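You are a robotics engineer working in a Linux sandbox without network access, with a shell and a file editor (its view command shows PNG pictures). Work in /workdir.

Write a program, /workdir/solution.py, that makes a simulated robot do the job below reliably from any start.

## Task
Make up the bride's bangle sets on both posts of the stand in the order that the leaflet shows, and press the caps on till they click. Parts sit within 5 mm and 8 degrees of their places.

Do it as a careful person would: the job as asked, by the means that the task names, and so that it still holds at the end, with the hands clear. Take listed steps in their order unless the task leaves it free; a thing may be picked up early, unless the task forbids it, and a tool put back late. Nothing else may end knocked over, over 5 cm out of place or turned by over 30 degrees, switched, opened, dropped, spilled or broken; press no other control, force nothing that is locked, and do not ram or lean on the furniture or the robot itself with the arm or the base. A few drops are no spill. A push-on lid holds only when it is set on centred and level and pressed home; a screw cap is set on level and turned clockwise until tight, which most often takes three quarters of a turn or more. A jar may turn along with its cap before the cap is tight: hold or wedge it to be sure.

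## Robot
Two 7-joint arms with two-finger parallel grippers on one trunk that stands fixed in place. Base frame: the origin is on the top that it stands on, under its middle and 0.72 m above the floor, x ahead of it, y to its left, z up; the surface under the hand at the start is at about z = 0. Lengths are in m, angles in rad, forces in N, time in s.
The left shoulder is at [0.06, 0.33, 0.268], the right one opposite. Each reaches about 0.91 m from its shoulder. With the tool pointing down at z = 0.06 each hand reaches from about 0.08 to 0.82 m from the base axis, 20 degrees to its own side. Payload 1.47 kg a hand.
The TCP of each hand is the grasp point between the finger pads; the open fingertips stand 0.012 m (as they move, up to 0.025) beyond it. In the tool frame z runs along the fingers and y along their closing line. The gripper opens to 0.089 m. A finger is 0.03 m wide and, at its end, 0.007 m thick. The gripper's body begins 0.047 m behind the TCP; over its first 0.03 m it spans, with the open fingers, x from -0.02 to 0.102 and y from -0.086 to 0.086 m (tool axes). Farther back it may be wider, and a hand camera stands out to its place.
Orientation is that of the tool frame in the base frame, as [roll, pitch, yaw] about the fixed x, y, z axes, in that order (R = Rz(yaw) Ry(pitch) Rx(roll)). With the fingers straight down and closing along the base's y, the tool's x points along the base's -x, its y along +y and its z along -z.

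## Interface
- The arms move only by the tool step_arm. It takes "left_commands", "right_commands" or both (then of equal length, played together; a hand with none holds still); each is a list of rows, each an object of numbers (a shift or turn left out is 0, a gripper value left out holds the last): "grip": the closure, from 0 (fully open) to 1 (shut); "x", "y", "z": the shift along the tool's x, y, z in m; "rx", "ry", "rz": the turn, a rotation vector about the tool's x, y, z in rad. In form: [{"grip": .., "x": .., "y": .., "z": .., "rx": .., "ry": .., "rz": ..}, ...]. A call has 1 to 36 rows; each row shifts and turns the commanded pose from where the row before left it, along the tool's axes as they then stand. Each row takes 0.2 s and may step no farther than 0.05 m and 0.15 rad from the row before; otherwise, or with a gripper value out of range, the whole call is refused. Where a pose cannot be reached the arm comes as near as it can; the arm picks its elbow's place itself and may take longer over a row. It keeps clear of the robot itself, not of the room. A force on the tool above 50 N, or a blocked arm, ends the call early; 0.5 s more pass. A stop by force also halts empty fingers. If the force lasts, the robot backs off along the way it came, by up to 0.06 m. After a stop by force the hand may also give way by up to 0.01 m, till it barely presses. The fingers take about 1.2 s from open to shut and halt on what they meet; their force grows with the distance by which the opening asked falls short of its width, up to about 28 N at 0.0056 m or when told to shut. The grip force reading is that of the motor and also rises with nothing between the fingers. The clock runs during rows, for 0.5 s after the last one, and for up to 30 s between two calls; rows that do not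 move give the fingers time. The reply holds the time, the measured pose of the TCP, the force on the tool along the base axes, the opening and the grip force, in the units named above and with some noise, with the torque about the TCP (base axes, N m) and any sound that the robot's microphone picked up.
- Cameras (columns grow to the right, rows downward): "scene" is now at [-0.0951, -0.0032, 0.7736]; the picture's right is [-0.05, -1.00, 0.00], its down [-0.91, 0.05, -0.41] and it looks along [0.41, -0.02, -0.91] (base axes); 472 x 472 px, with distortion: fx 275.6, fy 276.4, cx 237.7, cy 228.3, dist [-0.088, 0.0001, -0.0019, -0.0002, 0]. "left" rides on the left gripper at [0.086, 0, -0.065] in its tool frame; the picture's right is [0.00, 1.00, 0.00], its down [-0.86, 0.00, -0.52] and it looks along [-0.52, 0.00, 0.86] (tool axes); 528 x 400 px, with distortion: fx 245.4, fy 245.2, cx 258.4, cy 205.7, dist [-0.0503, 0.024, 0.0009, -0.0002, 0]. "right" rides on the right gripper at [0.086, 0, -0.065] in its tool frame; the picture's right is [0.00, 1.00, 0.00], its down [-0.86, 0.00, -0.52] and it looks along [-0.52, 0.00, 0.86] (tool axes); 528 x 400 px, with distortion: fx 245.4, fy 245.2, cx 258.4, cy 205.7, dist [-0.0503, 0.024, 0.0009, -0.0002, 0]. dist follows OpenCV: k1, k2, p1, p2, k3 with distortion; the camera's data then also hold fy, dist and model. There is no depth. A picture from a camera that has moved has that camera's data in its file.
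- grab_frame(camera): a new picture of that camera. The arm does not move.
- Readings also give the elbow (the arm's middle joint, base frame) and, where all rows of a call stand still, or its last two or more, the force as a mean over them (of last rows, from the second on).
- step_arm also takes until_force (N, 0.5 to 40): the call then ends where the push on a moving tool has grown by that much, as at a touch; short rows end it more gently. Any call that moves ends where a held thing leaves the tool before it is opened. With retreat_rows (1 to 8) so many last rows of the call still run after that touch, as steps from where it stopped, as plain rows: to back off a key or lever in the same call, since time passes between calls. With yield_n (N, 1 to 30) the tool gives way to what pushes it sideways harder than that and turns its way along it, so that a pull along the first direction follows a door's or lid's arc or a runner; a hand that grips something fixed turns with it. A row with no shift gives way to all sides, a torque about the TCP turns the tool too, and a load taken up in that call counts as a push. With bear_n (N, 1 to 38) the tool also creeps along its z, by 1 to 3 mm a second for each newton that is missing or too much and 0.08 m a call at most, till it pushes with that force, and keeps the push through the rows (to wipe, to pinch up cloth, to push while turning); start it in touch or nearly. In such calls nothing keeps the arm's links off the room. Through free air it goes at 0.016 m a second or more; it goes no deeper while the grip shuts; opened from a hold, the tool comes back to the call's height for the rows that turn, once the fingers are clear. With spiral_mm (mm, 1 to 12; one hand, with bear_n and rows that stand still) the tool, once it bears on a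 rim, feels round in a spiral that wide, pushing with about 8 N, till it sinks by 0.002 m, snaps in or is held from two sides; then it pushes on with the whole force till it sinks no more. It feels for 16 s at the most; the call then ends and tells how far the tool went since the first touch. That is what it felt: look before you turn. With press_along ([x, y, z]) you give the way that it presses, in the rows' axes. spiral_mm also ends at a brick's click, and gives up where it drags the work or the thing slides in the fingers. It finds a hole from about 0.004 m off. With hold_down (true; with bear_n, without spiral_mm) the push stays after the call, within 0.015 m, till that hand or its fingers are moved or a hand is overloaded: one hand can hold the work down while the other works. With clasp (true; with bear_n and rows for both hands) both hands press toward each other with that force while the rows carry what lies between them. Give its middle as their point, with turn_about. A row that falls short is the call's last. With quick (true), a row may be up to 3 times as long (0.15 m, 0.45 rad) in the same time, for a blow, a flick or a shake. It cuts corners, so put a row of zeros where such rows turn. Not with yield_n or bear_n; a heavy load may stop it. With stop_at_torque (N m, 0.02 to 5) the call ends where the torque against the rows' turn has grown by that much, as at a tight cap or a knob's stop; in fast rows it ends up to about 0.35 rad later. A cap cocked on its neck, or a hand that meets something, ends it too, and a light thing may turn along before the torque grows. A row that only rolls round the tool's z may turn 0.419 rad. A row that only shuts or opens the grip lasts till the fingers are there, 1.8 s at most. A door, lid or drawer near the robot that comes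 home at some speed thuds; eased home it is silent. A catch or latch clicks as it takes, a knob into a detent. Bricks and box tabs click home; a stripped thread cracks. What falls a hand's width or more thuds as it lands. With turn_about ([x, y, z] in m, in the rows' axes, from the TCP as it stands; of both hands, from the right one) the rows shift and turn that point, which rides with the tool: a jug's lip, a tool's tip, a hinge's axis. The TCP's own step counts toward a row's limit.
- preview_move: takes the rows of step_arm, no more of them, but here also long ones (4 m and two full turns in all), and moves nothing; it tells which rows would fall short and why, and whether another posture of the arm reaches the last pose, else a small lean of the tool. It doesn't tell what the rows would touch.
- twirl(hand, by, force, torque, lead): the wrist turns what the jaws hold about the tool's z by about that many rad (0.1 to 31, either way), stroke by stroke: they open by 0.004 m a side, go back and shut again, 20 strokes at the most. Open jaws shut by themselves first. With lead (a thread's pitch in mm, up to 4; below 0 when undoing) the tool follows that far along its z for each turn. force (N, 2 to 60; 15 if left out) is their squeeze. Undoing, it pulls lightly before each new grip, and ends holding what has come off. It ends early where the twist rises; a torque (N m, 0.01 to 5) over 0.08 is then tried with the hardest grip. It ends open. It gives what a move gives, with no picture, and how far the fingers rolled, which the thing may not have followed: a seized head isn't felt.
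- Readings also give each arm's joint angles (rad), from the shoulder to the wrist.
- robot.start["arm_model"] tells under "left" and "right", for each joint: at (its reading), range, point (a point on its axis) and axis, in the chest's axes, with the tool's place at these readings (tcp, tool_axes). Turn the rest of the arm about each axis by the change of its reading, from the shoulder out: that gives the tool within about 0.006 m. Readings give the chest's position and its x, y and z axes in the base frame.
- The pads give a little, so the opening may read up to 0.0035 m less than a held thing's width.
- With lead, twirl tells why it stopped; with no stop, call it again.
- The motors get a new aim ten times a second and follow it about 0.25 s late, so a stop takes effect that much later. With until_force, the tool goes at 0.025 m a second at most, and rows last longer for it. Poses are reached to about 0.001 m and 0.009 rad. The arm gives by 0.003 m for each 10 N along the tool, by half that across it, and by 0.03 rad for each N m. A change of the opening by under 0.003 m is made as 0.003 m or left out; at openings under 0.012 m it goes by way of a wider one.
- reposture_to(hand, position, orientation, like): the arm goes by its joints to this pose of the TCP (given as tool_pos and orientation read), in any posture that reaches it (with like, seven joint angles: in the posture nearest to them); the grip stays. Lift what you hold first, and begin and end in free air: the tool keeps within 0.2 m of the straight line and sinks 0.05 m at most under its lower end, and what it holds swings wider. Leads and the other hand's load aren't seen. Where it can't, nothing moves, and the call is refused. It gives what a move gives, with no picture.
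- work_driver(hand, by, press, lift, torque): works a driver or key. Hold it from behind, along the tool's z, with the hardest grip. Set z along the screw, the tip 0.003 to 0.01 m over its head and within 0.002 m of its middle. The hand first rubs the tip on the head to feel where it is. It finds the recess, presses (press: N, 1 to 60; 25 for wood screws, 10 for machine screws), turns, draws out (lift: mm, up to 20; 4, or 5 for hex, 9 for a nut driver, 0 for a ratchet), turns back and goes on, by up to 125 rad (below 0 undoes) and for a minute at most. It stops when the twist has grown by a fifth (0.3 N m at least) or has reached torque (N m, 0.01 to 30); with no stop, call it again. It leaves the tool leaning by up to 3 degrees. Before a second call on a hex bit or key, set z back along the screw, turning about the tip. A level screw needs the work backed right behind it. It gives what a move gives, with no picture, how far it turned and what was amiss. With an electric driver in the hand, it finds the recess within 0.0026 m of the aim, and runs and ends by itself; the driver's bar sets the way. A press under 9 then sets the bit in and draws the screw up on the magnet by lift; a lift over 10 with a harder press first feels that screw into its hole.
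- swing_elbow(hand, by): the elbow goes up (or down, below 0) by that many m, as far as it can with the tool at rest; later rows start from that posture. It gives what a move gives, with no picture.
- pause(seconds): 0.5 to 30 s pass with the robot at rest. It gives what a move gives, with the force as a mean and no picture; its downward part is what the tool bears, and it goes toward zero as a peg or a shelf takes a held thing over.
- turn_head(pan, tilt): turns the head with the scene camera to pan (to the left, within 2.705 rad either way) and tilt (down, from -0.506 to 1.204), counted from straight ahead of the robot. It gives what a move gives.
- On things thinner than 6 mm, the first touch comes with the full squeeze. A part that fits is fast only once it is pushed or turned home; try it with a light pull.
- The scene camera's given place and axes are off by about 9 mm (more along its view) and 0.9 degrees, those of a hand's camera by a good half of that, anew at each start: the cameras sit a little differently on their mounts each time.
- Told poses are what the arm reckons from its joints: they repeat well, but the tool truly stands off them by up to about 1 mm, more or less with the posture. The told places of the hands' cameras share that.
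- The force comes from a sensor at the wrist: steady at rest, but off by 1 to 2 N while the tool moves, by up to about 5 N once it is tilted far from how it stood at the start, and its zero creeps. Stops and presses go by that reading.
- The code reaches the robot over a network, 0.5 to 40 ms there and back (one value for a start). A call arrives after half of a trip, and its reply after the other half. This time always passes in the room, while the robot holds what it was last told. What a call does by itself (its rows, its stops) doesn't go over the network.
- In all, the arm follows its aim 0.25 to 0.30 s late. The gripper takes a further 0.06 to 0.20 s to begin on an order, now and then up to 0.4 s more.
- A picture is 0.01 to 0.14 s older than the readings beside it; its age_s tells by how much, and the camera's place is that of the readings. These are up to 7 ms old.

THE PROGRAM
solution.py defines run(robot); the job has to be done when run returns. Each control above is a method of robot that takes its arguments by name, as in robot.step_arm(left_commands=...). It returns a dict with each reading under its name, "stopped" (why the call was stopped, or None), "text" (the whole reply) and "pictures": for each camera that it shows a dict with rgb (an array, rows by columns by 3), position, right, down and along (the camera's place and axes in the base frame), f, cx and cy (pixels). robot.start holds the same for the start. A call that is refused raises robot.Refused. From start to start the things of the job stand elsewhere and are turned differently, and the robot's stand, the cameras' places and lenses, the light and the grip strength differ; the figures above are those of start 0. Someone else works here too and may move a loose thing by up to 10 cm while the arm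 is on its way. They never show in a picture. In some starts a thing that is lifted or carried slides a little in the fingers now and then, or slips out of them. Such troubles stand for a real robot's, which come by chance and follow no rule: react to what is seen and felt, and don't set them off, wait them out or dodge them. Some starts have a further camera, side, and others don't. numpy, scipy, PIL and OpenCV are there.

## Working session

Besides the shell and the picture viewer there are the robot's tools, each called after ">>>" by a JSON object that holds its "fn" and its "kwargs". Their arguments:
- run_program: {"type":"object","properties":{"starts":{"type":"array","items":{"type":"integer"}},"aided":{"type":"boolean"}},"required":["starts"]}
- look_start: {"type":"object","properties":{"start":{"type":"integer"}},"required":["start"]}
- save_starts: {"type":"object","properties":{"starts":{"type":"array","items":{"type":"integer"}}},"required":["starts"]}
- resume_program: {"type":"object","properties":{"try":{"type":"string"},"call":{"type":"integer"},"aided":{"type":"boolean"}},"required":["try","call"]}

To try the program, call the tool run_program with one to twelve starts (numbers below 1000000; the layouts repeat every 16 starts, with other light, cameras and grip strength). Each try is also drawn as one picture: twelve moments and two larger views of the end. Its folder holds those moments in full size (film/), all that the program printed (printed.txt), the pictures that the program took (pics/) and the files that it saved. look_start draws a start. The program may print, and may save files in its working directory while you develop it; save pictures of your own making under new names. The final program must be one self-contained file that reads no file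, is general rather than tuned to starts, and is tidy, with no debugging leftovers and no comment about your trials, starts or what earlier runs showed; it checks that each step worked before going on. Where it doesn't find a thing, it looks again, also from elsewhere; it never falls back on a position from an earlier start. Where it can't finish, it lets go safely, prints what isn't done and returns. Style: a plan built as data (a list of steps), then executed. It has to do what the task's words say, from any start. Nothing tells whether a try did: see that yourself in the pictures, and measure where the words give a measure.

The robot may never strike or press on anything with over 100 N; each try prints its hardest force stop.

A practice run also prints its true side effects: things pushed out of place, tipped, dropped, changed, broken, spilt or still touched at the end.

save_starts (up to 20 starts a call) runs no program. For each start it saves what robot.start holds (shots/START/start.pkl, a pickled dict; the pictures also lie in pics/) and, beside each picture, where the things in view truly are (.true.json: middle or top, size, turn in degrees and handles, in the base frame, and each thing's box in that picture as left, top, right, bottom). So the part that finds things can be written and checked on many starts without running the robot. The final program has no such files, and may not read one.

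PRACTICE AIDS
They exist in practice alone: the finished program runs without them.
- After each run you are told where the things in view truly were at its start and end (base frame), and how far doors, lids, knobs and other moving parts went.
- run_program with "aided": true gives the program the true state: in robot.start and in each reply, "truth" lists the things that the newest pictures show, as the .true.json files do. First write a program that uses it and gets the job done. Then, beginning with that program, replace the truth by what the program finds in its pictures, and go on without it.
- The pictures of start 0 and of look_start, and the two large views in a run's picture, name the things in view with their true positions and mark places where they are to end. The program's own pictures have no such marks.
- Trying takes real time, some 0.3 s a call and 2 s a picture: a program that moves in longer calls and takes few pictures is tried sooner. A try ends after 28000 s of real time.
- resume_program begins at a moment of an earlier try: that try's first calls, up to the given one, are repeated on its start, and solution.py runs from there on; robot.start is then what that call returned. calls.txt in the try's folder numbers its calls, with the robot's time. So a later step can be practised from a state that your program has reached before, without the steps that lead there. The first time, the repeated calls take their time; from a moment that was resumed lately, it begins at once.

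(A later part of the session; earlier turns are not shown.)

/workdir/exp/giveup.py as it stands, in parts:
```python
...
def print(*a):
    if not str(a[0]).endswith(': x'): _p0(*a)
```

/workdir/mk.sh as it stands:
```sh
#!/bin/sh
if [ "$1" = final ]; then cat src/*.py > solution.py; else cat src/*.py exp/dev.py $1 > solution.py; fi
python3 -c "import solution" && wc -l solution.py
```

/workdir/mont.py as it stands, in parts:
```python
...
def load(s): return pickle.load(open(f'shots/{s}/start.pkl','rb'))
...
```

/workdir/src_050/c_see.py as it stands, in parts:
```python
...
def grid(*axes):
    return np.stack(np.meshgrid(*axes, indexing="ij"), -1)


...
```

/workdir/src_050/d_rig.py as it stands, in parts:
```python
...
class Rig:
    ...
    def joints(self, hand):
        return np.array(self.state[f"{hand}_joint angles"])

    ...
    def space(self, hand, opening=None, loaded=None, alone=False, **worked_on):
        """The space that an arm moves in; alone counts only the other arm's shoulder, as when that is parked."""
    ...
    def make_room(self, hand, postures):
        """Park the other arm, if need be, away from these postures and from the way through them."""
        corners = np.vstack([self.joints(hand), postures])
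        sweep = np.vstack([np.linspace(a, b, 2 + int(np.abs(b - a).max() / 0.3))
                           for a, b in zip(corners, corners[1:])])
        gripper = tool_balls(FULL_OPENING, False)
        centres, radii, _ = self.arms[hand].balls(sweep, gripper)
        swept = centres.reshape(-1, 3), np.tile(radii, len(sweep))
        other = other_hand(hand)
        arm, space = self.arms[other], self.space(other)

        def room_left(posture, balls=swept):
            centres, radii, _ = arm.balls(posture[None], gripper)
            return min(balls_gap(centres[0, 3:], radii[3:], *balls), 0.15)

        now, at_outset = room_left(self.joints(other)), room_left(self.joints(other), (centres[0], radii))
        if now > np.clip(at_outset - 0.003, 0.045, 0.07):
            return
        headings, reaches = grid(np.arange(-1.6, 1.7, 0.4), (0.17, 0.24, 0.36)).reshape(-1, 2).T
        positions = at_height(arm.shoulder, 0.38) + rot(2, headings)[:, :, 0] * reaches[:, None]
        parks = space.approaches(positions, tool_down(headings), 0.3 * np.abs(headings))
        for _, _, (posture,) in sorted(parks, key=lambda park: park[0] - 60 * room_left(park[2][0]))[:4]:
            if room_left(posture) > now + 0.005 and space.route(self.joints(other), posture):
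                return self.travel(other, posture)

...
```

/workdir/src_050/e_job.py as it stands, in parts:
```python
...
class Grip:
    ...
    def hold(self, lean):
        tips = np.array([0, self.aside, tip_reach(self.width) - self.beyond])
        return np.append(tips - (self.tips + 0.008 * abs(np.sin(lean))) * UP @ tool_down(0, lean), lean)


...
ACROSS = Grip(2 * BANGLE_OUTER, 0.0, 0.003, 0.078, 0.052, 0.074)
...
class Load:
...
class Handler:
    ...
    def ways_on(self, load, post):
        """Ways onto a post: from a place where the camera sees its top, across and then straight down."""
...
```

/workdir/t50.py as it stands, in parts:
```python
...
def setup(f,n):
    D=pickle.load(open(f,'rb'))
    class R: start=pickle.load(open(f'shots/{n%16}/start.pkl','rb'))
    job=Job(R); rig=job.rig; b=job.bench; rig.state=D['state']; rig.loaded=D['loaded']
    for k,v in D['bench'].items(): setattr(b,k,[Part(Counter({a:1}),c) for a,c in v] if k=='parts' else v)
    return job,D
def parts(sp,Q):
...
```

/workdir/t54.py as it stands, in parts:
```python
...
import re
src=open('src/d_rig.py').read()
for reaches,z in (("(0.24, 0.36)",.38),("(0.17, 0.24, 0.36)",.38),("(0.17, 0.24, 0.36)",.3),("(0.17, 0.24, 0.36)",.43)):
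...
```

```bash
cd /workdir && cat > t57.py <<'E'
from t50 import *
job,D=setup('runs/046_start74411/noroute282.pkl',74411); rig=job.rig; rig.state=pickle.load(open('runs/053_start74411/state.pkl','rb')); rig.loaded=dict(left=False,right=True)
w=job.handler.ways_on(Load('right','green',ACROSS,ACROSS.hold(0)),1)
for x in w[:3]: print(x[2][0],{k:v.tolist() for k,v in parts(rig.space('right'),np.array([rig.joints('right'),x[2][0]])).items() if v.min()<30})
E
export OMP_NUM_THREADS=1 OPENBLAS_NUM_THREADS=1; python3 t57.py; python3 - <<'E'
s=open('src/d_rig.py').read()
old="        headings, reaches = grid(np.arange(-1.6, 1.7, 0.4), (0.17, 0.24, 0.36)).reshape(-1, 2).T\n"
new="""        outwards = np.sign(arm.shoulder[1])     # parked between the shoulders, it would hem the working arm in
        headings, reaches = grid(outwards * np.arange(-0.4, 1.7, 0.4), (0.17, 0.24, 0.36)).reshape(-1, 2).T
"""
assert old in s; open('src/d_rig.py','w').write(s.replace(old,new))
E
cp routes.pkl routes_old.pkl; python3 mkroutes.py; python3 rbench.py 20
```

```text
[ 1.26  0.09 -0.05  2.13  0.01  0.92  0.69] {'room': [84.0, 20.0], 'other': [21.0, -22.0]}
[ 1.16  0.12  0.08  2.09 -0.01  0.93  0.98] {'room': [84.0, 20.0], 'other': [21.0, -25.0]}
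[ 1.05  0.06  0.14  2.16 -0.01  0.92  0.41] {'room': [84.0, 20.0], 'other': [21.0, -13.0]}
1161
828 fail 9 hops [(1, 652), (2, 151), (3, 11), (4, 4), (5, 1)] len 1.89 t mean 0.12 max 9.7
146 10 left from 0.02 -0.17 c3.2 l-0.2 [13. 17.] 9.7
181 11 right to -0.01 -0.21 c1.1 l-0.4 [58. 24.] 9.1
182 11 right from -0.01 -0.21 c1.1 l-0.4 [24. 15.] 8.4
728 11 left to 0.01 -0.19 c3.1 l-0.2 [81. -3.] 0.0
820 40011 left 033_start40011/noroute293.pkl [45. -8.] 0.0
821 14 left 038_start14/noroute1149.pkl [83. -7.] 0.0
822 14 left 038_start14/noroute1152.pkl [83. -7.] 0.0
823 14 left 038_start14/noroute1678.pkl [87. -8.] 0.0
827 11 left 048_start11/noroute352.pkl [ 82. -22.] 0.0
```

```bash
cd /workdir && export OMP_NUM_THREADS=1 OPENBLAS_NUM_THREADS=1; timeout 550 python3 plan_test.py > pt.out; grep -c parts pt.out; grep -o "^[0-9]*:\|TROUBLE[^;]*\|NOGRASP[^;]*" pt.out | tr '\n' ' '
```

```text
16
0: 1: 2: 3: 4: 5: 6: 7: 8: 9: 10: 11: 12: 13: 14: 15: 
```

```bash
cd /workdir && diff -r src src_050; ./mk.sh final; wc -l solution.py; md5sum solution.py; awk 'length>120' solution.py; python3 -c "import ast;ast.parse(open('solution.py').read())"; python3 -m pyflakes solution.py 2>/dev/null | head
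```

```text
diff -r src/d_rig.py src_050/d_rig.py
240,241c240
<         outwards = np.sign(arm.shoulder[1])     # parked between the shoulders, it would hem the working arm in
<         headings, reaches = grid(outwards * np.arange(-0.4, 1.7, 0.4), (0.17, 0.24, 0.36)).reshape(-1, 2).T
---
>         headings, reaches = grid(np.arange(-1.6, 1.7, 0.4), (0.17, 0.24, 0.36)).reshape(-1, 2).T
1726 solution.py
1726 solution.py
9024c644f670f5c704be55ba3b4f6123  solution.py
```

>>> {"fn": "run_program", "kwargs": {"starts": [96001,96003,96004,96005,96008,96010,96011,96014,96015,97607,97611,97613]}}

```text
start 96001: the program ran to its end; ended at 450 s after 344 calls; force stops 0; side effects: none; picture: runs/054_start96001/film.png
truly, at the start (base frame, m): kara bangle middle [0.172, 0.175, 0.008], turned 142.0 degrees; kara bangle middle [0.247, -0.182, 0.008], turned -58.0 degrees; lac bangle middle [0.521, -0.233, 0.006], turned 7.0 degrees; lac bangle middle [0.311, 0.293, 0.006], turned 108.0 degrees; lac bangle middle [0.413, -0.076, 0.006], turned 118.0 degrees; lac bangle middle [0.334, 0.452, 0.006], turned -20.0 degrees; pearl bangle middle [0.316, -0.386, 0.006], turned 167.0 degrees; pearl bangle middle [0.423, 0.153, 0.006], turned 168.0 degrees; lac bangle middle [0.214, -0.33, 0.006], turned -32.0 degrees; lac bangle middle [0.005, 0.216, 0.006], turned -90.0 degrees; kara bangle middle [0.409, 0.304, 0.008], turned -78.0 degrees; post cap middle [0.416, 0.023, 0.013], turned 107.0 degrees; post cap middle [0.367, -0.181, 0.013], turned 150.0 degrees; bridal bangle stand middle [0.275, -0.015, 0.057], turned -90.0 degrees; candle middle [0.445, 0.545, 0.039], turned 180.0 degrees; candle middle [0.385, 0.545, 0.039], turned 180.0 degrees
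truly, at the end (base frame, m): kara bangle middle [0.275, 0.042, 0.028], turned 155.0 degrees; kara bangle middle [0.276, -0.074, 0.028], turned 36.0 degrees; lac bangle middle [0.275, -0.074, 0.078], turned 97.0 degrees; lac bangle middle [0.275, 0.042, 0.042], turned 105.0 degrees; lac bangle middle [0.275, -0.074, 0.054], turned 119.0 degrees; lac bangle middle [0.274, 0.043, 0.054], turned -47.0 degrees; pearl bangle middle [0.275, 0.043, 0.066], turned -150.0 degrees; pearl bangle middle [0.275, -0.073, 0.066], turned 173.0 degrees; lac bangle middle [0.275, -0.072, 0.042], turned -60.0 degrees; lac bangle middle [0.275, 0.043, 0.078], turned 0.0 degrees; kara bangle middle [0.274, 0.043, 0.092], turned -152.0 degrees; kara bangle middle [0.274, -0.074, 0.092], turned 61.0 degrees; post cap middle [0.275, 0.043, 0.116], turned -164.0 degrees; post cap middle [0.275, -0.073, 0.116], turned -180.0 degrees; bridal bangle stand middle [0.275, -0.015, 0.057], turned -90.0 degrees; leaflet middle [0.6, 0.073, 0.133], turned -85.0 degrees
The leaflet shows, from the bottom up: gold, red, green, pearl, red, gold
Both bangle sets are made up.

start 96003: the program ran to its end; ended at 459 s after 344 calls; force stops 0; side effects: none; picture: runs/054_start96003/film.png
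truly, at the start (base frame, m): kara bangle middle [0.015, 0.181, 0.008], turned -51.0 degrees; kara bangle middle [0.22, -0.391, 0.008], turned 7.0 degrees; lac bangle middle [0.434, -0.215, 0.006], turned 95.0 degrees; lac bangle middle [0.443, 0.337, 0.006], turned 86.0 degrees; lac bangle middle [0.331, -0.382, 0.006], turned -89.0 degrees; lac bangle middle [0.218, 0.291, 0.006], turned -111.0 degrees; pearl bangle middle [0.11, -0.202, 0.006], turned -5.0 degrees; pearl bangle middle [0.404, 0.104, 0.006], turned 176.0 degrees; lac bangle middle [0.314, -0.185, 0.006], turned -121.0 degrees; lac bangle middle [0.232, 0.172, 0.006], turned 26.0 degrees; kara bangle middle [0.553, 0.261, 0.008], turned -45.0 degrees; kara bangle middle [0.212, -0.194, 0.008], turned 2.0 degrees; post cap middle [0.342, 0.21, 0.013], turned 90.0 degrees; post cap middle [0.135, 0.031, 0.013], turned -118.0 degrees; candle ferrule middle [0.215, 0.615, 0.017], turned 180.0 degrees; candle ferrule middle [0.29, 0.615, 0.017], turned 180.0 degrees
truly, at the end (base frame, m): kara bangle middle [0.274, 0.044, 0.028], turned 26.0 degrees; kara bangle middle [0.275, -0.073, 0.092], turned 82.0 degrees; lac bangle middle [0.275, -0.073, 0.078], turned 109.0 degrees; lac bangle middle [0.276, 0.043, 0.078], turned 41.0 degrees; lac bangle middle [0.276, -0.072, 0.054], turned -30.0 degrees; lac bangle middle [0.275, 0.043, 0.054], turned -70.0 degrees; pearl bangle middle [0.276, -0.073, 0.066], turned -80.0 degrees; pearl bangle middle [0.275, 0.043, 0.066], turned 176.0 degrees; lac bangle middle [0.275, -0.074, 0.042], turned -44.0 degrees; lac bangle middle [0.276, 0.044, 0.042], turned 23.0 degrees; kara bangle middle [0.275, 0.043, 0.092], turned -150.0 degrees; kara bangle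 middle [0.275, -0.073, 0.028], turned 42.0 degrees; post cap middle [0.275, 0.043, 0.116], turned 28.0 degrees; post cap middle [0.275, -0.073, 0.116], turned -119.0 degrees; bridal bangle stand middle [0.275, -0.015, 0.057], turned -90.0 degrees; leaflet middle [0.616, -0.029, 0.133], turned -90.0 degrees
The leaflet shows, from the bottom up: gold, red, green, pearl, red, gold
Both bangle sets are made up.

start 96004: the program ran to its end; ended at 461 s after 358 calls; force stops 0; side effects: none; picture: runs/054_start96004/film.png
truly, at the start (base frame, m): kara bangle middle [0.376, 0.197, 0.008], turned -178.0 degrees; kara bangle middle [0.252, -0.367, 0.008], turned -88.0 degrees; lac bangle middle [0.285, -0.506, 0.006], turned 90.0 degrees; lac bangle middle [0.442, -0.169, 0.006], turned 0.0 degrees; lac bangle middle [0.563, -0.35, 0.006], turned 5.0 degrees; lac bangle middle [0.216, 0.132, 0.006], turned 56.0 degrees; pearl bangle middle [0.157, -0.487, 0.006], turned 155.0 degrees; pearl bangle middle [0.412, 0.026, 0.006], turned -2.0 degrees; lac bangle middle [0.411, -0.323, 0.006], turned -43.0 degrees; lac bangle middle [0.344, 0.326, 0.006], turned -38.0 degrees; kara bangle middle [0.083, 0.147, 0.008], turned 27.0 degrees; kara bangle middle [0.088, -0.138, 0.008], turned -21.0 degrees; post cap middle [0.443, 0.114, 0.013], turned 84.0 degrees; post cap middle [0.418, -0.443, 0.013], turned 174.0 degrees; bridal bangle stand middle [0.275, -0.115, 0.057], turned -90.0 degrees; leaflet middle [0.616, -0.05, 0.133], turned -91.0 degrees
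truly, at the end (base frame, m): kara bangle middle [0.276, -0.057, 0.028], turned 146.0 degrees; kara bangle middle [0.275, -0.173, 0.092], turned -43.0 degrees; lac bangle middle [0.275, -0.174, 0.078], turned -165.0 degrees; lac bangle middle [0.275, -0.173, 0.042], turned -14.0 degrees; lac bangle middle [0.275, -0.057, 0.054], turned 109.0 degrees; lac bangle middle [0.277, -0.173, 0.054], turned 12.0 degrees; pearl bangle middle [0.276, -0.057, 0.066], turned -101.0 degrees; pearl bangle middle [0.275, -0.173, 0.066], turned -16.0 degrees; lac bangle middle [0.275, -0.058, 0.042], turned 0.0 degrees; lac bangle middle [0.275, -0.057, 0.078], turned -54.0 degrees; kara bangle middle [0.275, -0.057, 0.092], turned 87.0 degrees; kara bangle middle [0.274, -0.173, 0.028], turned -54.0 degrees; post cap middle [0.275, -0.057, 0.116], turned 69.0 degrees; post cap middle [0.275, -0.173, 0.116], turned -156.0 degrees; bridal bangle stand middle [0.275, -0.115, 0.057], turned -90.0 degrees; leaflet middle [0.616, -0.05, 0.133], turned -91.0 degrees
The leaflet shows, from the bottom up: gold, red, green, pearl, red, gold
Both bangle sets are made up.

start 96005: the program ran to its end; ended at 448 s after 350 calls; force stops 0; side effects: none; picture: runs/054_start96005/film.png
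truly, at the start (base frame, m): kara bangle middle [0.1, 0.097, 0.008], turned 82.0 degrees; kara bangle middle [0.453, -0.093, 0.008], turned 118.0 degrees; lac bangle middle [0.298, -0.414, 0.006], turned -165.0 degrees; lac bangle middle [0.33, 0.209, 0.006], turned -52.0 degrees; lac bangle middle [0.453, -0.37, 0.006], turned 102.0 degrees; lac bangle middle [0.449, 0.202, 0.006], turned -21.0 degrees; pearl bangle middle [0.298, -0.303, 0.006], turned 165.0 degrees; pearl bangle middle [0.361, 0.069, 0.006], turned 39.0 degrees; lac bangle middle [0.176, -0.194, 0.006], turned -3.0 degrees; lac bangle middle [0.171, 0.265, 0.006], turned -155.0 degrees; kara bangle middle [0.223, 0.068, 0.008], turned -17.0 degrees; kara bangle middle [0.255, -0.571, 0.008], turned -80.0 degrees; post cap middle [0.109, -0.092, 0.013], turned 179.0 degrees; post cap middle [0.187, -0.422, 0.013], turned -127.0 degrees; candle middle [0.445, 0.445, 0.039], turned 180.0 degrees; candle middle [0.385, 0.445, 0.039], turned 180.0 degrees
truly, at the end (base frame, m): kara bangle middle [0.274, -0.172, 0.092], turned 7.0 degrees; kara bangle middle [0.274, -0.173, 0.028], turned 77.0 degrees; lac bangle middle [0.275, -0.173, 0.078], turned -90.0 degrees; lac bangle middle [0.274, -0.057, 0.042], turned -66.0 degrees; lac bangle middle [0.274, -0.173, 0.054], turned 147.0 degrees; lac bangle middle [0.274, -0.058, 0.054], turned -35.0 degrees; pearl bangle middle [0.274, -0.173, 0.066], turned 165.0 degrees; pearl bangle middle [0.274, -0.058, 0.066], turned 25.0 degrees; lac bangle middle [0.274, -0.173, 0.042], turned -18.0 degrees; lac bangle middle [0.274, -0.057, 0.078], turned -110.0 degrees; kara bangle middle [0.275, -0.057, 0.028], turned -62.0 degrees; kara bangle middle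 [0.276, -0.057, 0.092], turned 9.0 degrees; post cap middle [0.275, -0.173, 0.116], turned 179.0 degrees; post cap middle [0.275, -0.057, 0.116], turned -52.0 degrees; bridal bangle stand middle [0.275, -0.115, 0.057], turned -90.0 degrees; leaflet middle [0.613, -0.111, 0.133], turned -90.0 degrees
The leaflet shows, from the bottom up: gold, red, green, pearl, red, gold
Both bangle sets are made up.

start 96008: the program ran to its end; ended at 442 s after 335 calls; force stops 0; side effects: none; picture: runs/054_start96008/film.png
truly, at the start (base frame, m): kara bangle middle [0.246, 0.222, 0.008], turned 40.0 degrees; kara bangle middle [0.205, -0.602, 0.008], turned -18.0 degrees; lac bangle middle [0.404, -0.155, 0.006], turned 63.0 degrees; lac bangle middle [0.169, 0.075, 0.006], turned -91.0 degrees; lac bangle middle [0.259, -0.332, 0.006], turned 125.0 degrees; lac bangle middle [0.37, 0.345, 0.006], turned -35.0 degrees; pearl bangle middle [0.443, -0.525, 0.006], turned -67.0 degrees; pearl bangle middle [0.381, 0.02, 0.006], turned -178.0 degrees; lac bangle middle [0.259, -0.47, 0.006], turned -100.0 degrees; lac bangle middle [0.268, 0.322, 0.006], turned 162.0 degrees; kara bangle middle [0.095, -0.078, 0.008], turned -14.0 degrees; kara bangle middle [0.473, -0.425, 0.008], turned 135.0 degrees; post cap middle [0.367, 0.117, 0.013], turned -162.0 degrees; post cap middle [0.397, -0.255, 0.013], turned 41.0 degrees; bridal bangle stand middle [0.275, -0.115, 0.057], turned -90.0 degrees; leaflet middle [0.609, -0.114, 0.133], turned -96.0 degrees
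truly, at the end (base frame, m): kara bangle middle [0.275, -0.058, 0.028], turned 31.0 degrees; kara bangle middle [0.276, -0.059, 0.092], turned -18.0 degrees; lac bangle middle [0.275, -0.173, 0.042], turned 67.0 degrees; lac bangle middle [0.275, -0.059, 0.042], turned -119.0 degrees; lac bangle middle [0.275, -0.174, 0.054], turned 140.0 degrees; lac bangle middle [0.277, -0.058, 0.054], turned -41.0 degrees; pearl bangle middle [0.275, -0.058, 0.066], turned 38.0 degrees; pearl bangle middle [0.276, -0.174, 0.066], turned 152.0 degrees; lac bangle middle [0.276, -0.174, 0.078], turned -25.0 degrees; lac bangle middle [0.275, -0.059, 0.078], turned -123.0 degrees; kara bangle middle [0.275, -0.172, 0.028], turned -16.0 degrees; kara bangle middle [0.275, -0.174, 0.092], turned 165.0 degrees; post cap middle [0.275, -0.057, 0.116], turned 169.0 degrees; post cap middle [0.275, -0.173, 0.116], turned 86.0 degrees; bridal bangle stand middle [0.275, -0.115, 0.057], turned -90.0 degrees; leaflet middle [0.609, -0.114, 0.133], turned -96.0 degrees
The leaflet shows, from the bottom up: gold, red, green, pearl, red, gold
Both bangle sets are made up.

start 96010: the program ran to its end; ended at 459 s after 355 calls; force stops 0; side effects: none; picture: runs/054_start96010/film.png
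truly, at the start (base frame, m): kara bangle middle [0.05, 0.134, 0.008], turned 80.0 degrees; kara bangle middle [0.178, -0.12, 0.008], turned -30.0 degrees; lac bangle middle [0.292, -0.132, 0.006], turned -115.0 degrees; lac bangle middle [0.323, 0.351, 0.006], turned -62.0 degrees; lac bangle middle [0.27, -0.36, 0.006], turned 117.0 degrees; lac bangle middle [0.443, 0.49, 0.006], turned 50.0 degrees; pearl bangle middle [0.415, -0.11, 0.006], turned 128.0 degrees; pearl bangle middle [0.388, 0.234, 0.006], turned 46.0 degrees; lac bangle middle [0.402, -0.01, 0.006], turned 166.0 degrees; lac bangle middle [0.079, 0.497, 0.006], turned -112.0 degrees; kara bangle middle [0.393, 0.096, 0.008], turned 137.0 degrees; kara bangle middle [0.296, -0.229, 0.008], turned -70.0 degrees; post cap middle [0.152, 0.06, 0.013], turned 102.0 degrees; post cap middle [0.056, -0.203, 0.013], turned 44.0 degrees; bridal bangle stand middle [0.275, 0.085, 0.057], turned -90.0 degrees; candle middle [0.385, 0.645, 0.039], turned 180.0 degrees
truly, at the end (base frame, m): kara bangle middle [0.276, 0.144, 0.028], turned -145.0 degrees; kara bangle middle [0.275, 0.026, 0.092], turned 45.0 degrees; lac bangle middle [0.276, 0.028, 0.078], turned -101.0 degrees; lac bangle middle [0.276, 0.143, 0.042], turned -107.0 degrees; lac bangle middle [0.276, 0.028, 0.054], turned 178.0 degrees; lac bangle middle [0.275, 0.143, 0.054], turned -25.0 degrees; pearl bangle middle [0.274, 0.027, 0.066], turned 143.0 degrees; pearl bangle middle [0.275, 0.144, 0.066], turned 31.0 degrees; lac bangle middle [0.275, 0.027, 0.042], turned -179.0 degrees; lac bangle middle [0.275, 0.142, 0.078], turned 174.0 degrees; kara bangle middle [0.274, 0.026, 0.028], turned -177.0 degrees; kara bangle middle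 [0.275, 0.143, 0.092], turned -55.0 degrees; post cap middle [0.275, 0.027, 0.116], turned 57.0 degrees; post cap middle [0.275, 0.143, 0.116], turned 44.0 degrees; bridal bangle stand middle [0.275, 0.085, 0.057], turned -90.0 degrees; candle middle [0.385, 0.645, 0.039], turned 180.0 degrees
The leaflet shows, from the bottom up: gold, red, green, pearl, red, gold
Both bangle sets are made up.

start 96011: the program ran to its end; ended at 468 s after 356 calls; force stops 0; side effects: none; picture: runs/054_start96011/film.png
truly, at the start (base frame, m): kara bangle middle [0.076, 0.159, 0.008], turned 95.0 degrees; kara bangle middle [0.55, -0.195, 0.008], turned 126.0 degrees; lac bangle middle [0.164, -0.033, 0.006], turned 27.0 degrees; lac bangle middle [0.424, 0.482, 0.006], turned -176.0 degrees; lac bangle middle [0.233, -0.352, 0.006], turned 31.0 degrees; lac bangle middle [0.204, 0.267, 0.006], turned 141.0 degrees; pearl bangle middle [0.018, -0.105, 0.006], turned -30.0 degrees; pearl bangle middle [0.392, 0.091, 0.006], turned -115.0 degrees; lac bangle middle [0.321, -0.212, 0.006], turned -85.0 degrees; lac bangle middle [0.126, 0.513, 0.006], turned 29.0 degrees; kara bangle middle [0.397, 0.381, 0.008], turned -23.0 degrees; kara bangle middle [0.172, 0.085, 0.008], turned -102.0 degrees; post cap middle [0.411, 0.215, 0.013], turned 86.0 degrees; post cap middle [0.309, -0.088, 0.013], turned -82.0 degrees; candle middle [0.385, 0.645, 0.039], turned -180.0 degrees; candle middle [0.445, 0.645, 0.039], turned -180.0 degrees
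truly, at the end (base frame, m): kara bangle middle [0.275, 0.143, 0.028], turned 156.0 degrees; kara bangle middle [0.274, 0.027, 0.092], turned -159.0 degrees; lac bangle middle [0.274, 0.027, 0.042], turned 59.0 degrees; lac bangle middle [0.275, 0.027, 0.078], turned 124.0 degrees; lac bangle middle [0.276, 0.143, 0.054], turned -30.0 degrees; lac bangle middle [0.275, 0.028, 0.054], turned 157.0 degrees; pearl bangle middle [0.275, 0.142, 0.066], turned 180.0 degrees; pearl bangle middle [0.275, 0.028, 0.066], turned -70.0 degrees; lac bangle middle [0.274, 0.143, 0.042], turned -41.0 degrees; lac bangle middle [0.275, 0.143, 0.078], turned 0.0 degrees; kara bangle middle [0.275, 0.142, 0.092], turned -54.0 degrees; kara bangle middle [0.275, 0.027, 0.028], turned -151.0 degrees; post cap middle [0.275, 0.143, 0.116], turned 70.0 degrees; post cap middle [0.275, 0.027, 0.116], turned -23.0 degrees; bridal bangle stand middle [0.275, 0.085, 0.057], turned -90.0 degrees; leaflet middle [0.616, 0.131, 0.133], turned -93.0 degrees
The leaflet shows, from the bottom up: gold, red, green, pearl, red, gold
Both bangle sets are made up.

start 96014: the program ran to its end; ended at 452 s after 341 calls; force stops 0; side effects: none; picture: runs/054_start96014/film.png
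truly, at the start (base frame, m): kara bangle middle [0.094, 0.499, 0.008], turned -178.0 degrees; kara bangle middle [0.231, -0.283, 0.008], turned -28.0 degrees; lac bangle middle [0.471, -0.182, 0.006], turned -161.0 degrees; lac bangle middle [0.148, 0.203, 0.006], turned 111.0 degrees; lac bangle middle [0.425, -0.303, 0.006], turned 173.0 degrees; lac bangle middle [0.388, 0.364, 0.006], turned -175.0 degrees; pearl bangle middle [0.131, 0.114, 0.006], turned 179.0 degrees; pearl bangle middle [0.184, 0.345, 0.006], turned -170.0 degrees; lac bangle middle [0.418, -0.017, 0.006], turned 139.0 degrees; lac bangle middle [0.226, 0.44, 0.006], turned -94.0 degrees; kara bangle middle [0.402, 0.181, 0.008], turned -111.0 degrees; kara bangle middle [0.12, -0.105, 0.008], turned -84.0 degrees; post cap middle [0.1, 0.005, 0.013], turned -29.0 degrees; post cap middle [0.216, -0.144, 0.013], turned 62.0 degrees; bridal bangle stand middle [0.275, 0.085, 0.057], turned -90.0 degrees; leaflet middle [0.614, 0.1, 0.133], turned -85.0 degrees
truly, at the end (base frame, m): kara bangle middle [0.274, 0.142, 0.092], turned 122.0 degrees; kara bangle middle [0.274, 0.027, 0.092], turned -43.0 degrees; lac bangle middle [0.275, 0.026, 0.078], turned 169.0 degrees; lac bangle middle [0.275, 0.142, 0.042], turned 156.0 degrees; lac bangle middle [0.275, 0.143, 0.054], turned -141.0 degrees; lac bangle middle [0.276, 0.026, 0.054], turned 125.0 degrees; pearl bangle middle [0.274, 0.027, 0.066], turned -137.0 degrees; pearl bangle middle [0.275, 0.143, 0.066], turned -126.0 degrees; lac bangle middle [0.275, 0.027, 0.042], turned 123.0 degrees; lac bangle middle [0.275, 0.142, 0.078], turned -155.0 degrees; kara bangle middle [0.275, 0.025, 0.028], turned -140.0 degrees; kara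 bangle middle [0.275, 0.142, 0.028], turned -68.0 degrees; post cap middle [0.275, 0.027, 0.116], turned -15.0 degrees; post cap middle [0.275, 0.143, 0.116], turned 62.0 degrees; bridal bangle stand middle [0.275, 0.085, 0.057], turned -90.0 degrees; leaflet middle [0.614, 0.1, 0.133], turned -85.0 degrees
The leaflet shows, from the bottom up: gold, red, green, pearl, red, gold
Both bangle sets are made up.

start 96015: the program ran to its end; ended at 435 s after 331 calls; force stops 0; side effects: none; picture: runs/054_start96015/film.png
truly, at the start (base frame, m): kara bangle middle [0.281, -0.28, 0.008], turned 143.0 degrees; kara bangle middle [0.232, -0.756, 0.008], turned -108.0 degrees; lac bangle middle [0.388, -0.552, 0.006], turned -172.0 degrees; lac bangle middle [0.319, -0.159, 0.006], turned -141.0 degrees; lac bangle middle [0.373, -0.441, 0.006], turned -67.0 degrees; lac bangle middle [0.055, -0.105, 0.006], turned 135.0 degrees; pearl bangle middle [0.352, -0.674, 0.006], turned 160.0 degrees; pearl bangle middle [0.219, -0.136, 0.006], turned -87.0 degrees; lac bangle middle [0.122, -0.828, 0.006], turned -92.0 degrees; lac bangle middle [0.232, 0.005, 0.006], turned -74.0 degrees; kara bangle middle [0.04, -0.441, 0.008], turned 80.0 degrees; kara bangle middle [0.417, -0.844, 0.008], turned -161.0 degrees; post cap middle [0.067, -0.214, 0.013], turned 116.0 degrees; post cap middle [0.1, -0.612, 0.013], turned -8.0 degrees; candle middle [0.395, 0.095, 0.039], turned 180.0 degrees; candle middle [0.335, 0.095, 0.039], turned 180.0 degrees
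truly, at the end (base frame, m): kara bangle middle [0.226, -0.407, 0.028], turned 68.0 degrees; kara bangle middle [0.225, -0.524, 0.092], turned -33.0 degrees; lac bangle middle [0.225, -0.523, 0.042], turned -110.0 degrees; lac bangle middle [0.225, -0.408, 0.042], turned -170.0 degrees; lac bangle middle [0.224, -0.523, 0.054], turned -67.0 degrees; lac bangle middle [0.225, -0.408, 0.054], turned 150.0 degrees; pearl bangle middle [0.223, -0.524, 0.066], turned -170.0 degrees; pearl bangle middle [0.225, -0.407, 0.066], turned -146.0 degrees; lac bangle middle [0.225, -0.524, 0.078], turned -32.0 degrees; lac bangle middle [0.225, -0.408, 0.078], turned -28.0 degrees; kara bangle middle [0.225, -0.524, 0.028], turned 122.0 degrees; kara bangle middle [0.225, -0.407, 0.092], turned 154.0 degrees; post cap middle [0.225, -0.407, 0.116], turned 26.0 degrees; post cap middle [0.225, -0.523, 0.116], turned -8.0 degrees; bridal bangle stand middle [0.225, -0.465, 0.057], turned -90.0 degrees; leaflet middle [0.56, -0.399, 0.133], turned -95.0 degrees
The leaflet shows, from the bottom up: gold, red, green, pearl, red, gold
Both bangle sets are made up.

start 97607: the program ran to its end; ended at 408 s after 313 calls; force stops 0; side effects: none; picture: runs/054_start97607/film.png
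truly, at the start (base frame, m): kara bangle middle [0.13, -0.632, 0.008], turned -48.0 degrees; kara bangle middle [0.265, -0.862, 0.008], turned -53.0 degrees; lac bangle middle [0.213, -0.983, 0.006], turned -49.0 degrees; lac bangle middle [0.206, -0.278, 0.006], turned -48.0 degrees; lac bangle middle [0.436, -0.84, 0.006], turned 55.0 degrees; lac bangle middle [0.275, -0.391, 0.006], turned 107.0 degrees; pearl bangle middle [0.409, -0.658, 0.006], turned -48.0 degrees; pearl bangle middle [0.447, -0.337, 0.006], turned -3.0 degrees; lac bangle middle [0.484, -0.991, 0.006], turned 134.0 degrees; lac bangle middle [0.318, -0.142, 0.006], turned 175.0 degrees; kara bangle middle [0.386, -0.486, 0.008], turned -168.0 degrees; kara bangle middle [0.043, -0.951, 0.008], turned -160.0 degrees; post cap middle [0.499, -0.246, 0.013], turned -50.0 degrees; post cap middle [0.134, -0.807, 0.013], turned 172.0 degrees; candle middle [0.445, 0.005, 0.039], turned 180.0 degrees; candle middle [0.445, -0.055, 0.039], turned 180.0 degrees
truly, at the end (base frame, m): kara bangle middle [0.273, -0.673, 0.028], turned 11.0 degrees; kara bangle middle [0.274, -0.673, 0.092], turned -24.0 degrees; lac bangle middle [0.274, -0.673, 0.042], turned -19.0 degrees; lac bangle middle [0.275, -0.557, 0.042], turned -121.0 degrees; lac bangle middle [0.274, -0.674, 0.054], turned 41.0 degrees; lac bangle middle [0.275, -0.557, 0.054], turned 48.0 degrees; pearl bangle middle [0.275, -0.673, 0.066], turned -33.0 degrees; pearl bangle middle [0.275, -0.557, 0.066], turned -63.0 degrees; lac bangle middle [0.274, -0.673, 0.078], turned -121.0 degrees; lac bangle middle [0.275, -0.557, 0.078], turned -170.0 degrees; kara bangle middle [0.274, -0.557, 0.028], turned 165.0 degrees; kara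 bangle middle [0.275, -0.557, 0.092], turned -115.0 degrees; post cap middle [0.275, -0.557, 0.116], turned -110.0 degrees; post cap middle [0.275, -0.673, 0.116], turned -143.0 degrees; bridal bangle stand middle [0.275, -0.615, 0.057], turned -90.0 degrees; candle middle [0.445, 0.005, 0.039], turned 180.0 degrees
The leaflet shows, from the bottom up: gold, red, green, pearl, red, gold
Both bangle sets are made up.

start 97611: the program ran to its end; ended at 469 s after 353 calls; force stops 0; side effects: none; picture: runs/054_start97611/film.png
truly, at the start (base frame, m): kara bangle middle [0.076, 0.159, 0.008], turned 95.0 degrees; kara bangle middle [0.55, -0.195, 0.008], turned 126.0 degrees; lac bangle middle [0.164, -0.033, 0.006], turned 27.0 degrees; lac bangle middle [0.425, 0.482, 0.006], turned -176.0 degrees; lac bangle middle [0.233, -0.352, 0.006], turned 31.0 degrees; lac bangle middle [0.204, 0.267, 0.006], turned 141.0 degrees; pearl bangle middle [0.018, -0.105, 0.006], turned -30.0 degrees; pearl bangle middle [0.392, 0.091, 0.006], turned -115.0 degrees; lac bangle middle [0.321, -0.212, 0.006], turned -85.0 degrees; kara bangle middle [0.397, 0.381, 0.008], turned -23.0 degrees; kara bangle middle [0.172, 0.085, 0.008], turned -103.0 degrees; post cap middle [0.411, 0.215, 0.013], turned 86.0 degrees; post cap middle [0.309, -0.088, 0.013], turned -82.0 degrees; leaflet middle [0.616, 0.131, 0.133], turned -93.0 degrees; candle middle [0.385, 0.645, 0.039], turned 180.0 degrees; bridal bangle stand middle [0.275, 0.085, 0.057], turned -90.0 degrees
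truly, at the end (base frame, m): kara bangle middle [0.275, 0.143, 0.028], turned 157.0 degrees; kara bangle middle [0.275, 0.027, 0.092], turned -159.0 degrees; lac bangle middle [0.275, 0.027, 0.042], turned 74.0 degrees; lac bangle middle [0.276, 0.027, 0.078], turned 127.0 degrees; lac bangle middle [0.274, 0.144, 0.054], turned 110.0 degrees; lac bangle middle [0.275, 0.027, 0.054], turned 156.0 degrees; pearl bangle middle [0.275, 0.142, 0.066], turned -158.0 degrees; pearl bangle middle [0.275, 0.027, 0.066], turned -100.0 degrees; lac bangle middle [0.275, 0.143, 0.042], turned -25.0 degrees; lac bangle middle [0.275, 0.142, 0.078], turned -46.0 degrees; kara bangle middle [0.275, 0.143, 0.092], turned -53.0 degrees; kara bangle middle [0.276, 0.026, 0.028], turned -153.0 degrees; post cap middle [0.275, 0.143, 0.116], turned 69.0 degrees; post cap middle [0.275, 0.027, 0.116], turned -23.0 degrees; bridal bangle stand middle [0.275, 0.085, 0.057], turned -90.0 degrees; leaflet middle [0.616, 0.131, 0.133], turned -93.0 degrees
The leaflet shows, from the bottom up: gold, red, green, pearl, red, gold
Both bangle sets are made up.

start 97613: the program ran to its end; ended at 461 s after 340 calls; force stops 0; side effects: none; picture: runs/054_start97613/film.png
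truly, at the start (base frame, m): kara bangle middle [0.12, -0.07, 0.008], turned -62.0 degrees; kara bangle middle [0.242, -0.262, 0.008], turned 124.0 degrees; lac bangle middle [0.444, -0.163, 0.006], turned -20.0 degrees; lac bangle middle [0.438, 0.256, 0.006], turned -107.0 degrees; lac bangle middle [0.456, -0.271, 0.006], turned -41.0 degrees; lac bangle middle [0.25, 0.155, 0.006], turned 53.0 degrees; pearl bangle middle [0.25, -0.419, 0.006], turned 6.0 degrees; pearl bangle middle [0.137, 0.154, 0.006], turned -161.0 degrees; lac bangle middle [0.317, 0.294, 0.006], turned -75.0 degrees; kara bangle middle [0.202, 0.325, 0.008], turned 145.0 degrees; kara bangle middle [0.404, -0.04, 0.008], turned -150.0 degrees; post cap middle [0.121, 0.035, 0.013], turned -127.0 degrees; post cap middle [0.535, -0.379, 0.013], turned 17.0 degrees; bridal bangle stand middle [0.275, -0.015, 0.057], turned -90.0 degrees; leaflet middle [0.626, 0.021, 0.133], turned -89.0 degrees
truly, at the end (base frame, m): kara bangle middle [0.27, 0.042, 0.028], turned -27.0 degrees; kara bangle middle [0.272, -0.075, 0.092], turned 125.0 degrees; lac bangle middle [0.272, -0.076, 0.042], turned 2.0 degrees; lac bangle middle [0.271, -0.075, 0.078], turned -106.0 degrees; lac bangle middle [0.269, 0.041, 0.054], turned 1.0 degrees; lac bangle middle [0.271, -0.075, 0.054], turned 9.0 degrees; pearl bangle middle [0.269, 0.04, 0.066], turned 91.0 degrees; pearl bangle middle [0.273, -0.074, 0.066], turned -145.0 degrees; lac bangle middle [0.27, 0.041, 0.078], turned 16.0 degrees; lac bangle middle [0.27, 0.042, 0.042], turned -91.0 degrees; kara bangle middle [0.27, 0.042, 0.092], turned 177.0 degrees; kara bangle middle [0.271, -0.076, 0.028], turned -147.0 degrees; post cap middle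 [0.272, -0.076, 0.116], turned -140.0 degrees; post cap middle [0.27, 0.04, 0.116], turned 47.0 degrees; bridal bangle stand middle [0.271, -0.018, 0.057], turned -89.0 degrees; leaflet middle [0.626, 0.021, 0.133], turned -89.0 degrees
The leaflet shows, from the bottom up: gold, red, green, pearl, red, gold
Both bangle sets are made up.
```

```bash
cd /workdir && cat ends.py; python3 ends.py 054; for d in runs/054_*; do echo "== $d"; cat $d/printed.txt | head -20; done; ls runs/054_start97613; wc -l runs/054_start97613/calls.txt; head -20 runs/054_start97613/calls.txt | cut -c1-250
```

```text
import sys,glob,cv2,json,numpy as np
from ds import *
lib(globals())
ims=[]
for d in sorted(glob.glob(f'runs/{sys.argv[1]}_start*'),key=num):
    F=sorted(glob.glob(d+'/pics/*.png'),key=lambda f:int(f.split('/')[-1].split('_')[0])); im=cv2.imread(F[-1])[60:330,90:440].copy()
    cv2.putText(im,str(num(d)),(4,16),0,.6,(0,0,0),2); ims.append(im)
sheet(ims,4,'v/s.jpg')
== runs/054_start96001
The leaflet shows, from the bottom up: gold, red, green, pearl, red, gold
Both bangle sets are made up.
== runs/054_start96003
The leaflet shows, from the bottom up: gold, red, green, pearl, red, gold
Both bangle sets are made up.
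== runs/054_start96004
The leaflet shows, from the bottom up: gold, red, green, pearl, red, gold
Both bangle sets are made up.
== runs/054_start96005
The leaflet shows, from the bottom up: gold, red, green, pearl, red, gold
Both bangle sets are made up.
== runs/054_start96008
The leaflet shows, from the bottom up: gold, red, green, pearl, red, gold
Both bangle sets are made up.
== runs/054_start96010
The leaflet shows, from the bottom up: gold, red, green, pearl, red, gold
Both bangle sets are made up.
== runs/054_start96011
The leaflet shows, from the bottom up: gold, red, green, pearl, red, gold
Both bangle sets are made up.
== runs/054_start96014
The leaflet shows, from the bottom up: gold, red, green, pearl, red, gold
Both bangle sets are made up.
== runs/054_start96015
The leaflet shows, from the bottom up: gold, red, green, pearl, red, gold
Both bangle sets are made up.
== runs/054_start97607
The leaflet shows, from the bottom up: gold, red, green, pearl, red, gold
Both bangle sets are made up.
== runs/054_start97611
The leaflet shows, from the bottom up: gold, red, green, pearl, red, gold
Both bangle sets are made up.
== runs/054_start97613
The leaflet shows, from the bottom up: gold, red, green, pearl, red, gold
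Both bangle sets are made up.
calls.txt
film
film.png
pics
printed.txt
solution.py
340 runs/054_start97613/calls.txt
1 0.0 s grab_frame
2 3.5 s reposture_to
3 5.7 s reposture_to
4 6.5 s step_arm
5 6.5 s grab_frame
6 10.2 s reposture_to
7 10.9 s step_arm
8 10.9 s grab_frame
9 12.5 s reposture_to
10 13.2 s step_arm
11 13.2 s grab_frame
12 15.5 s reposture_to
13 16.3 s step_arm
14 16.3 s grab_frame
15 20.1 s reposture_to
16 20.9 s step_arm
17 20.9 s grab_frame
18 23.1 s reposture_to
19 23.9 s step_arm
20 23.9 s grab_frame
```

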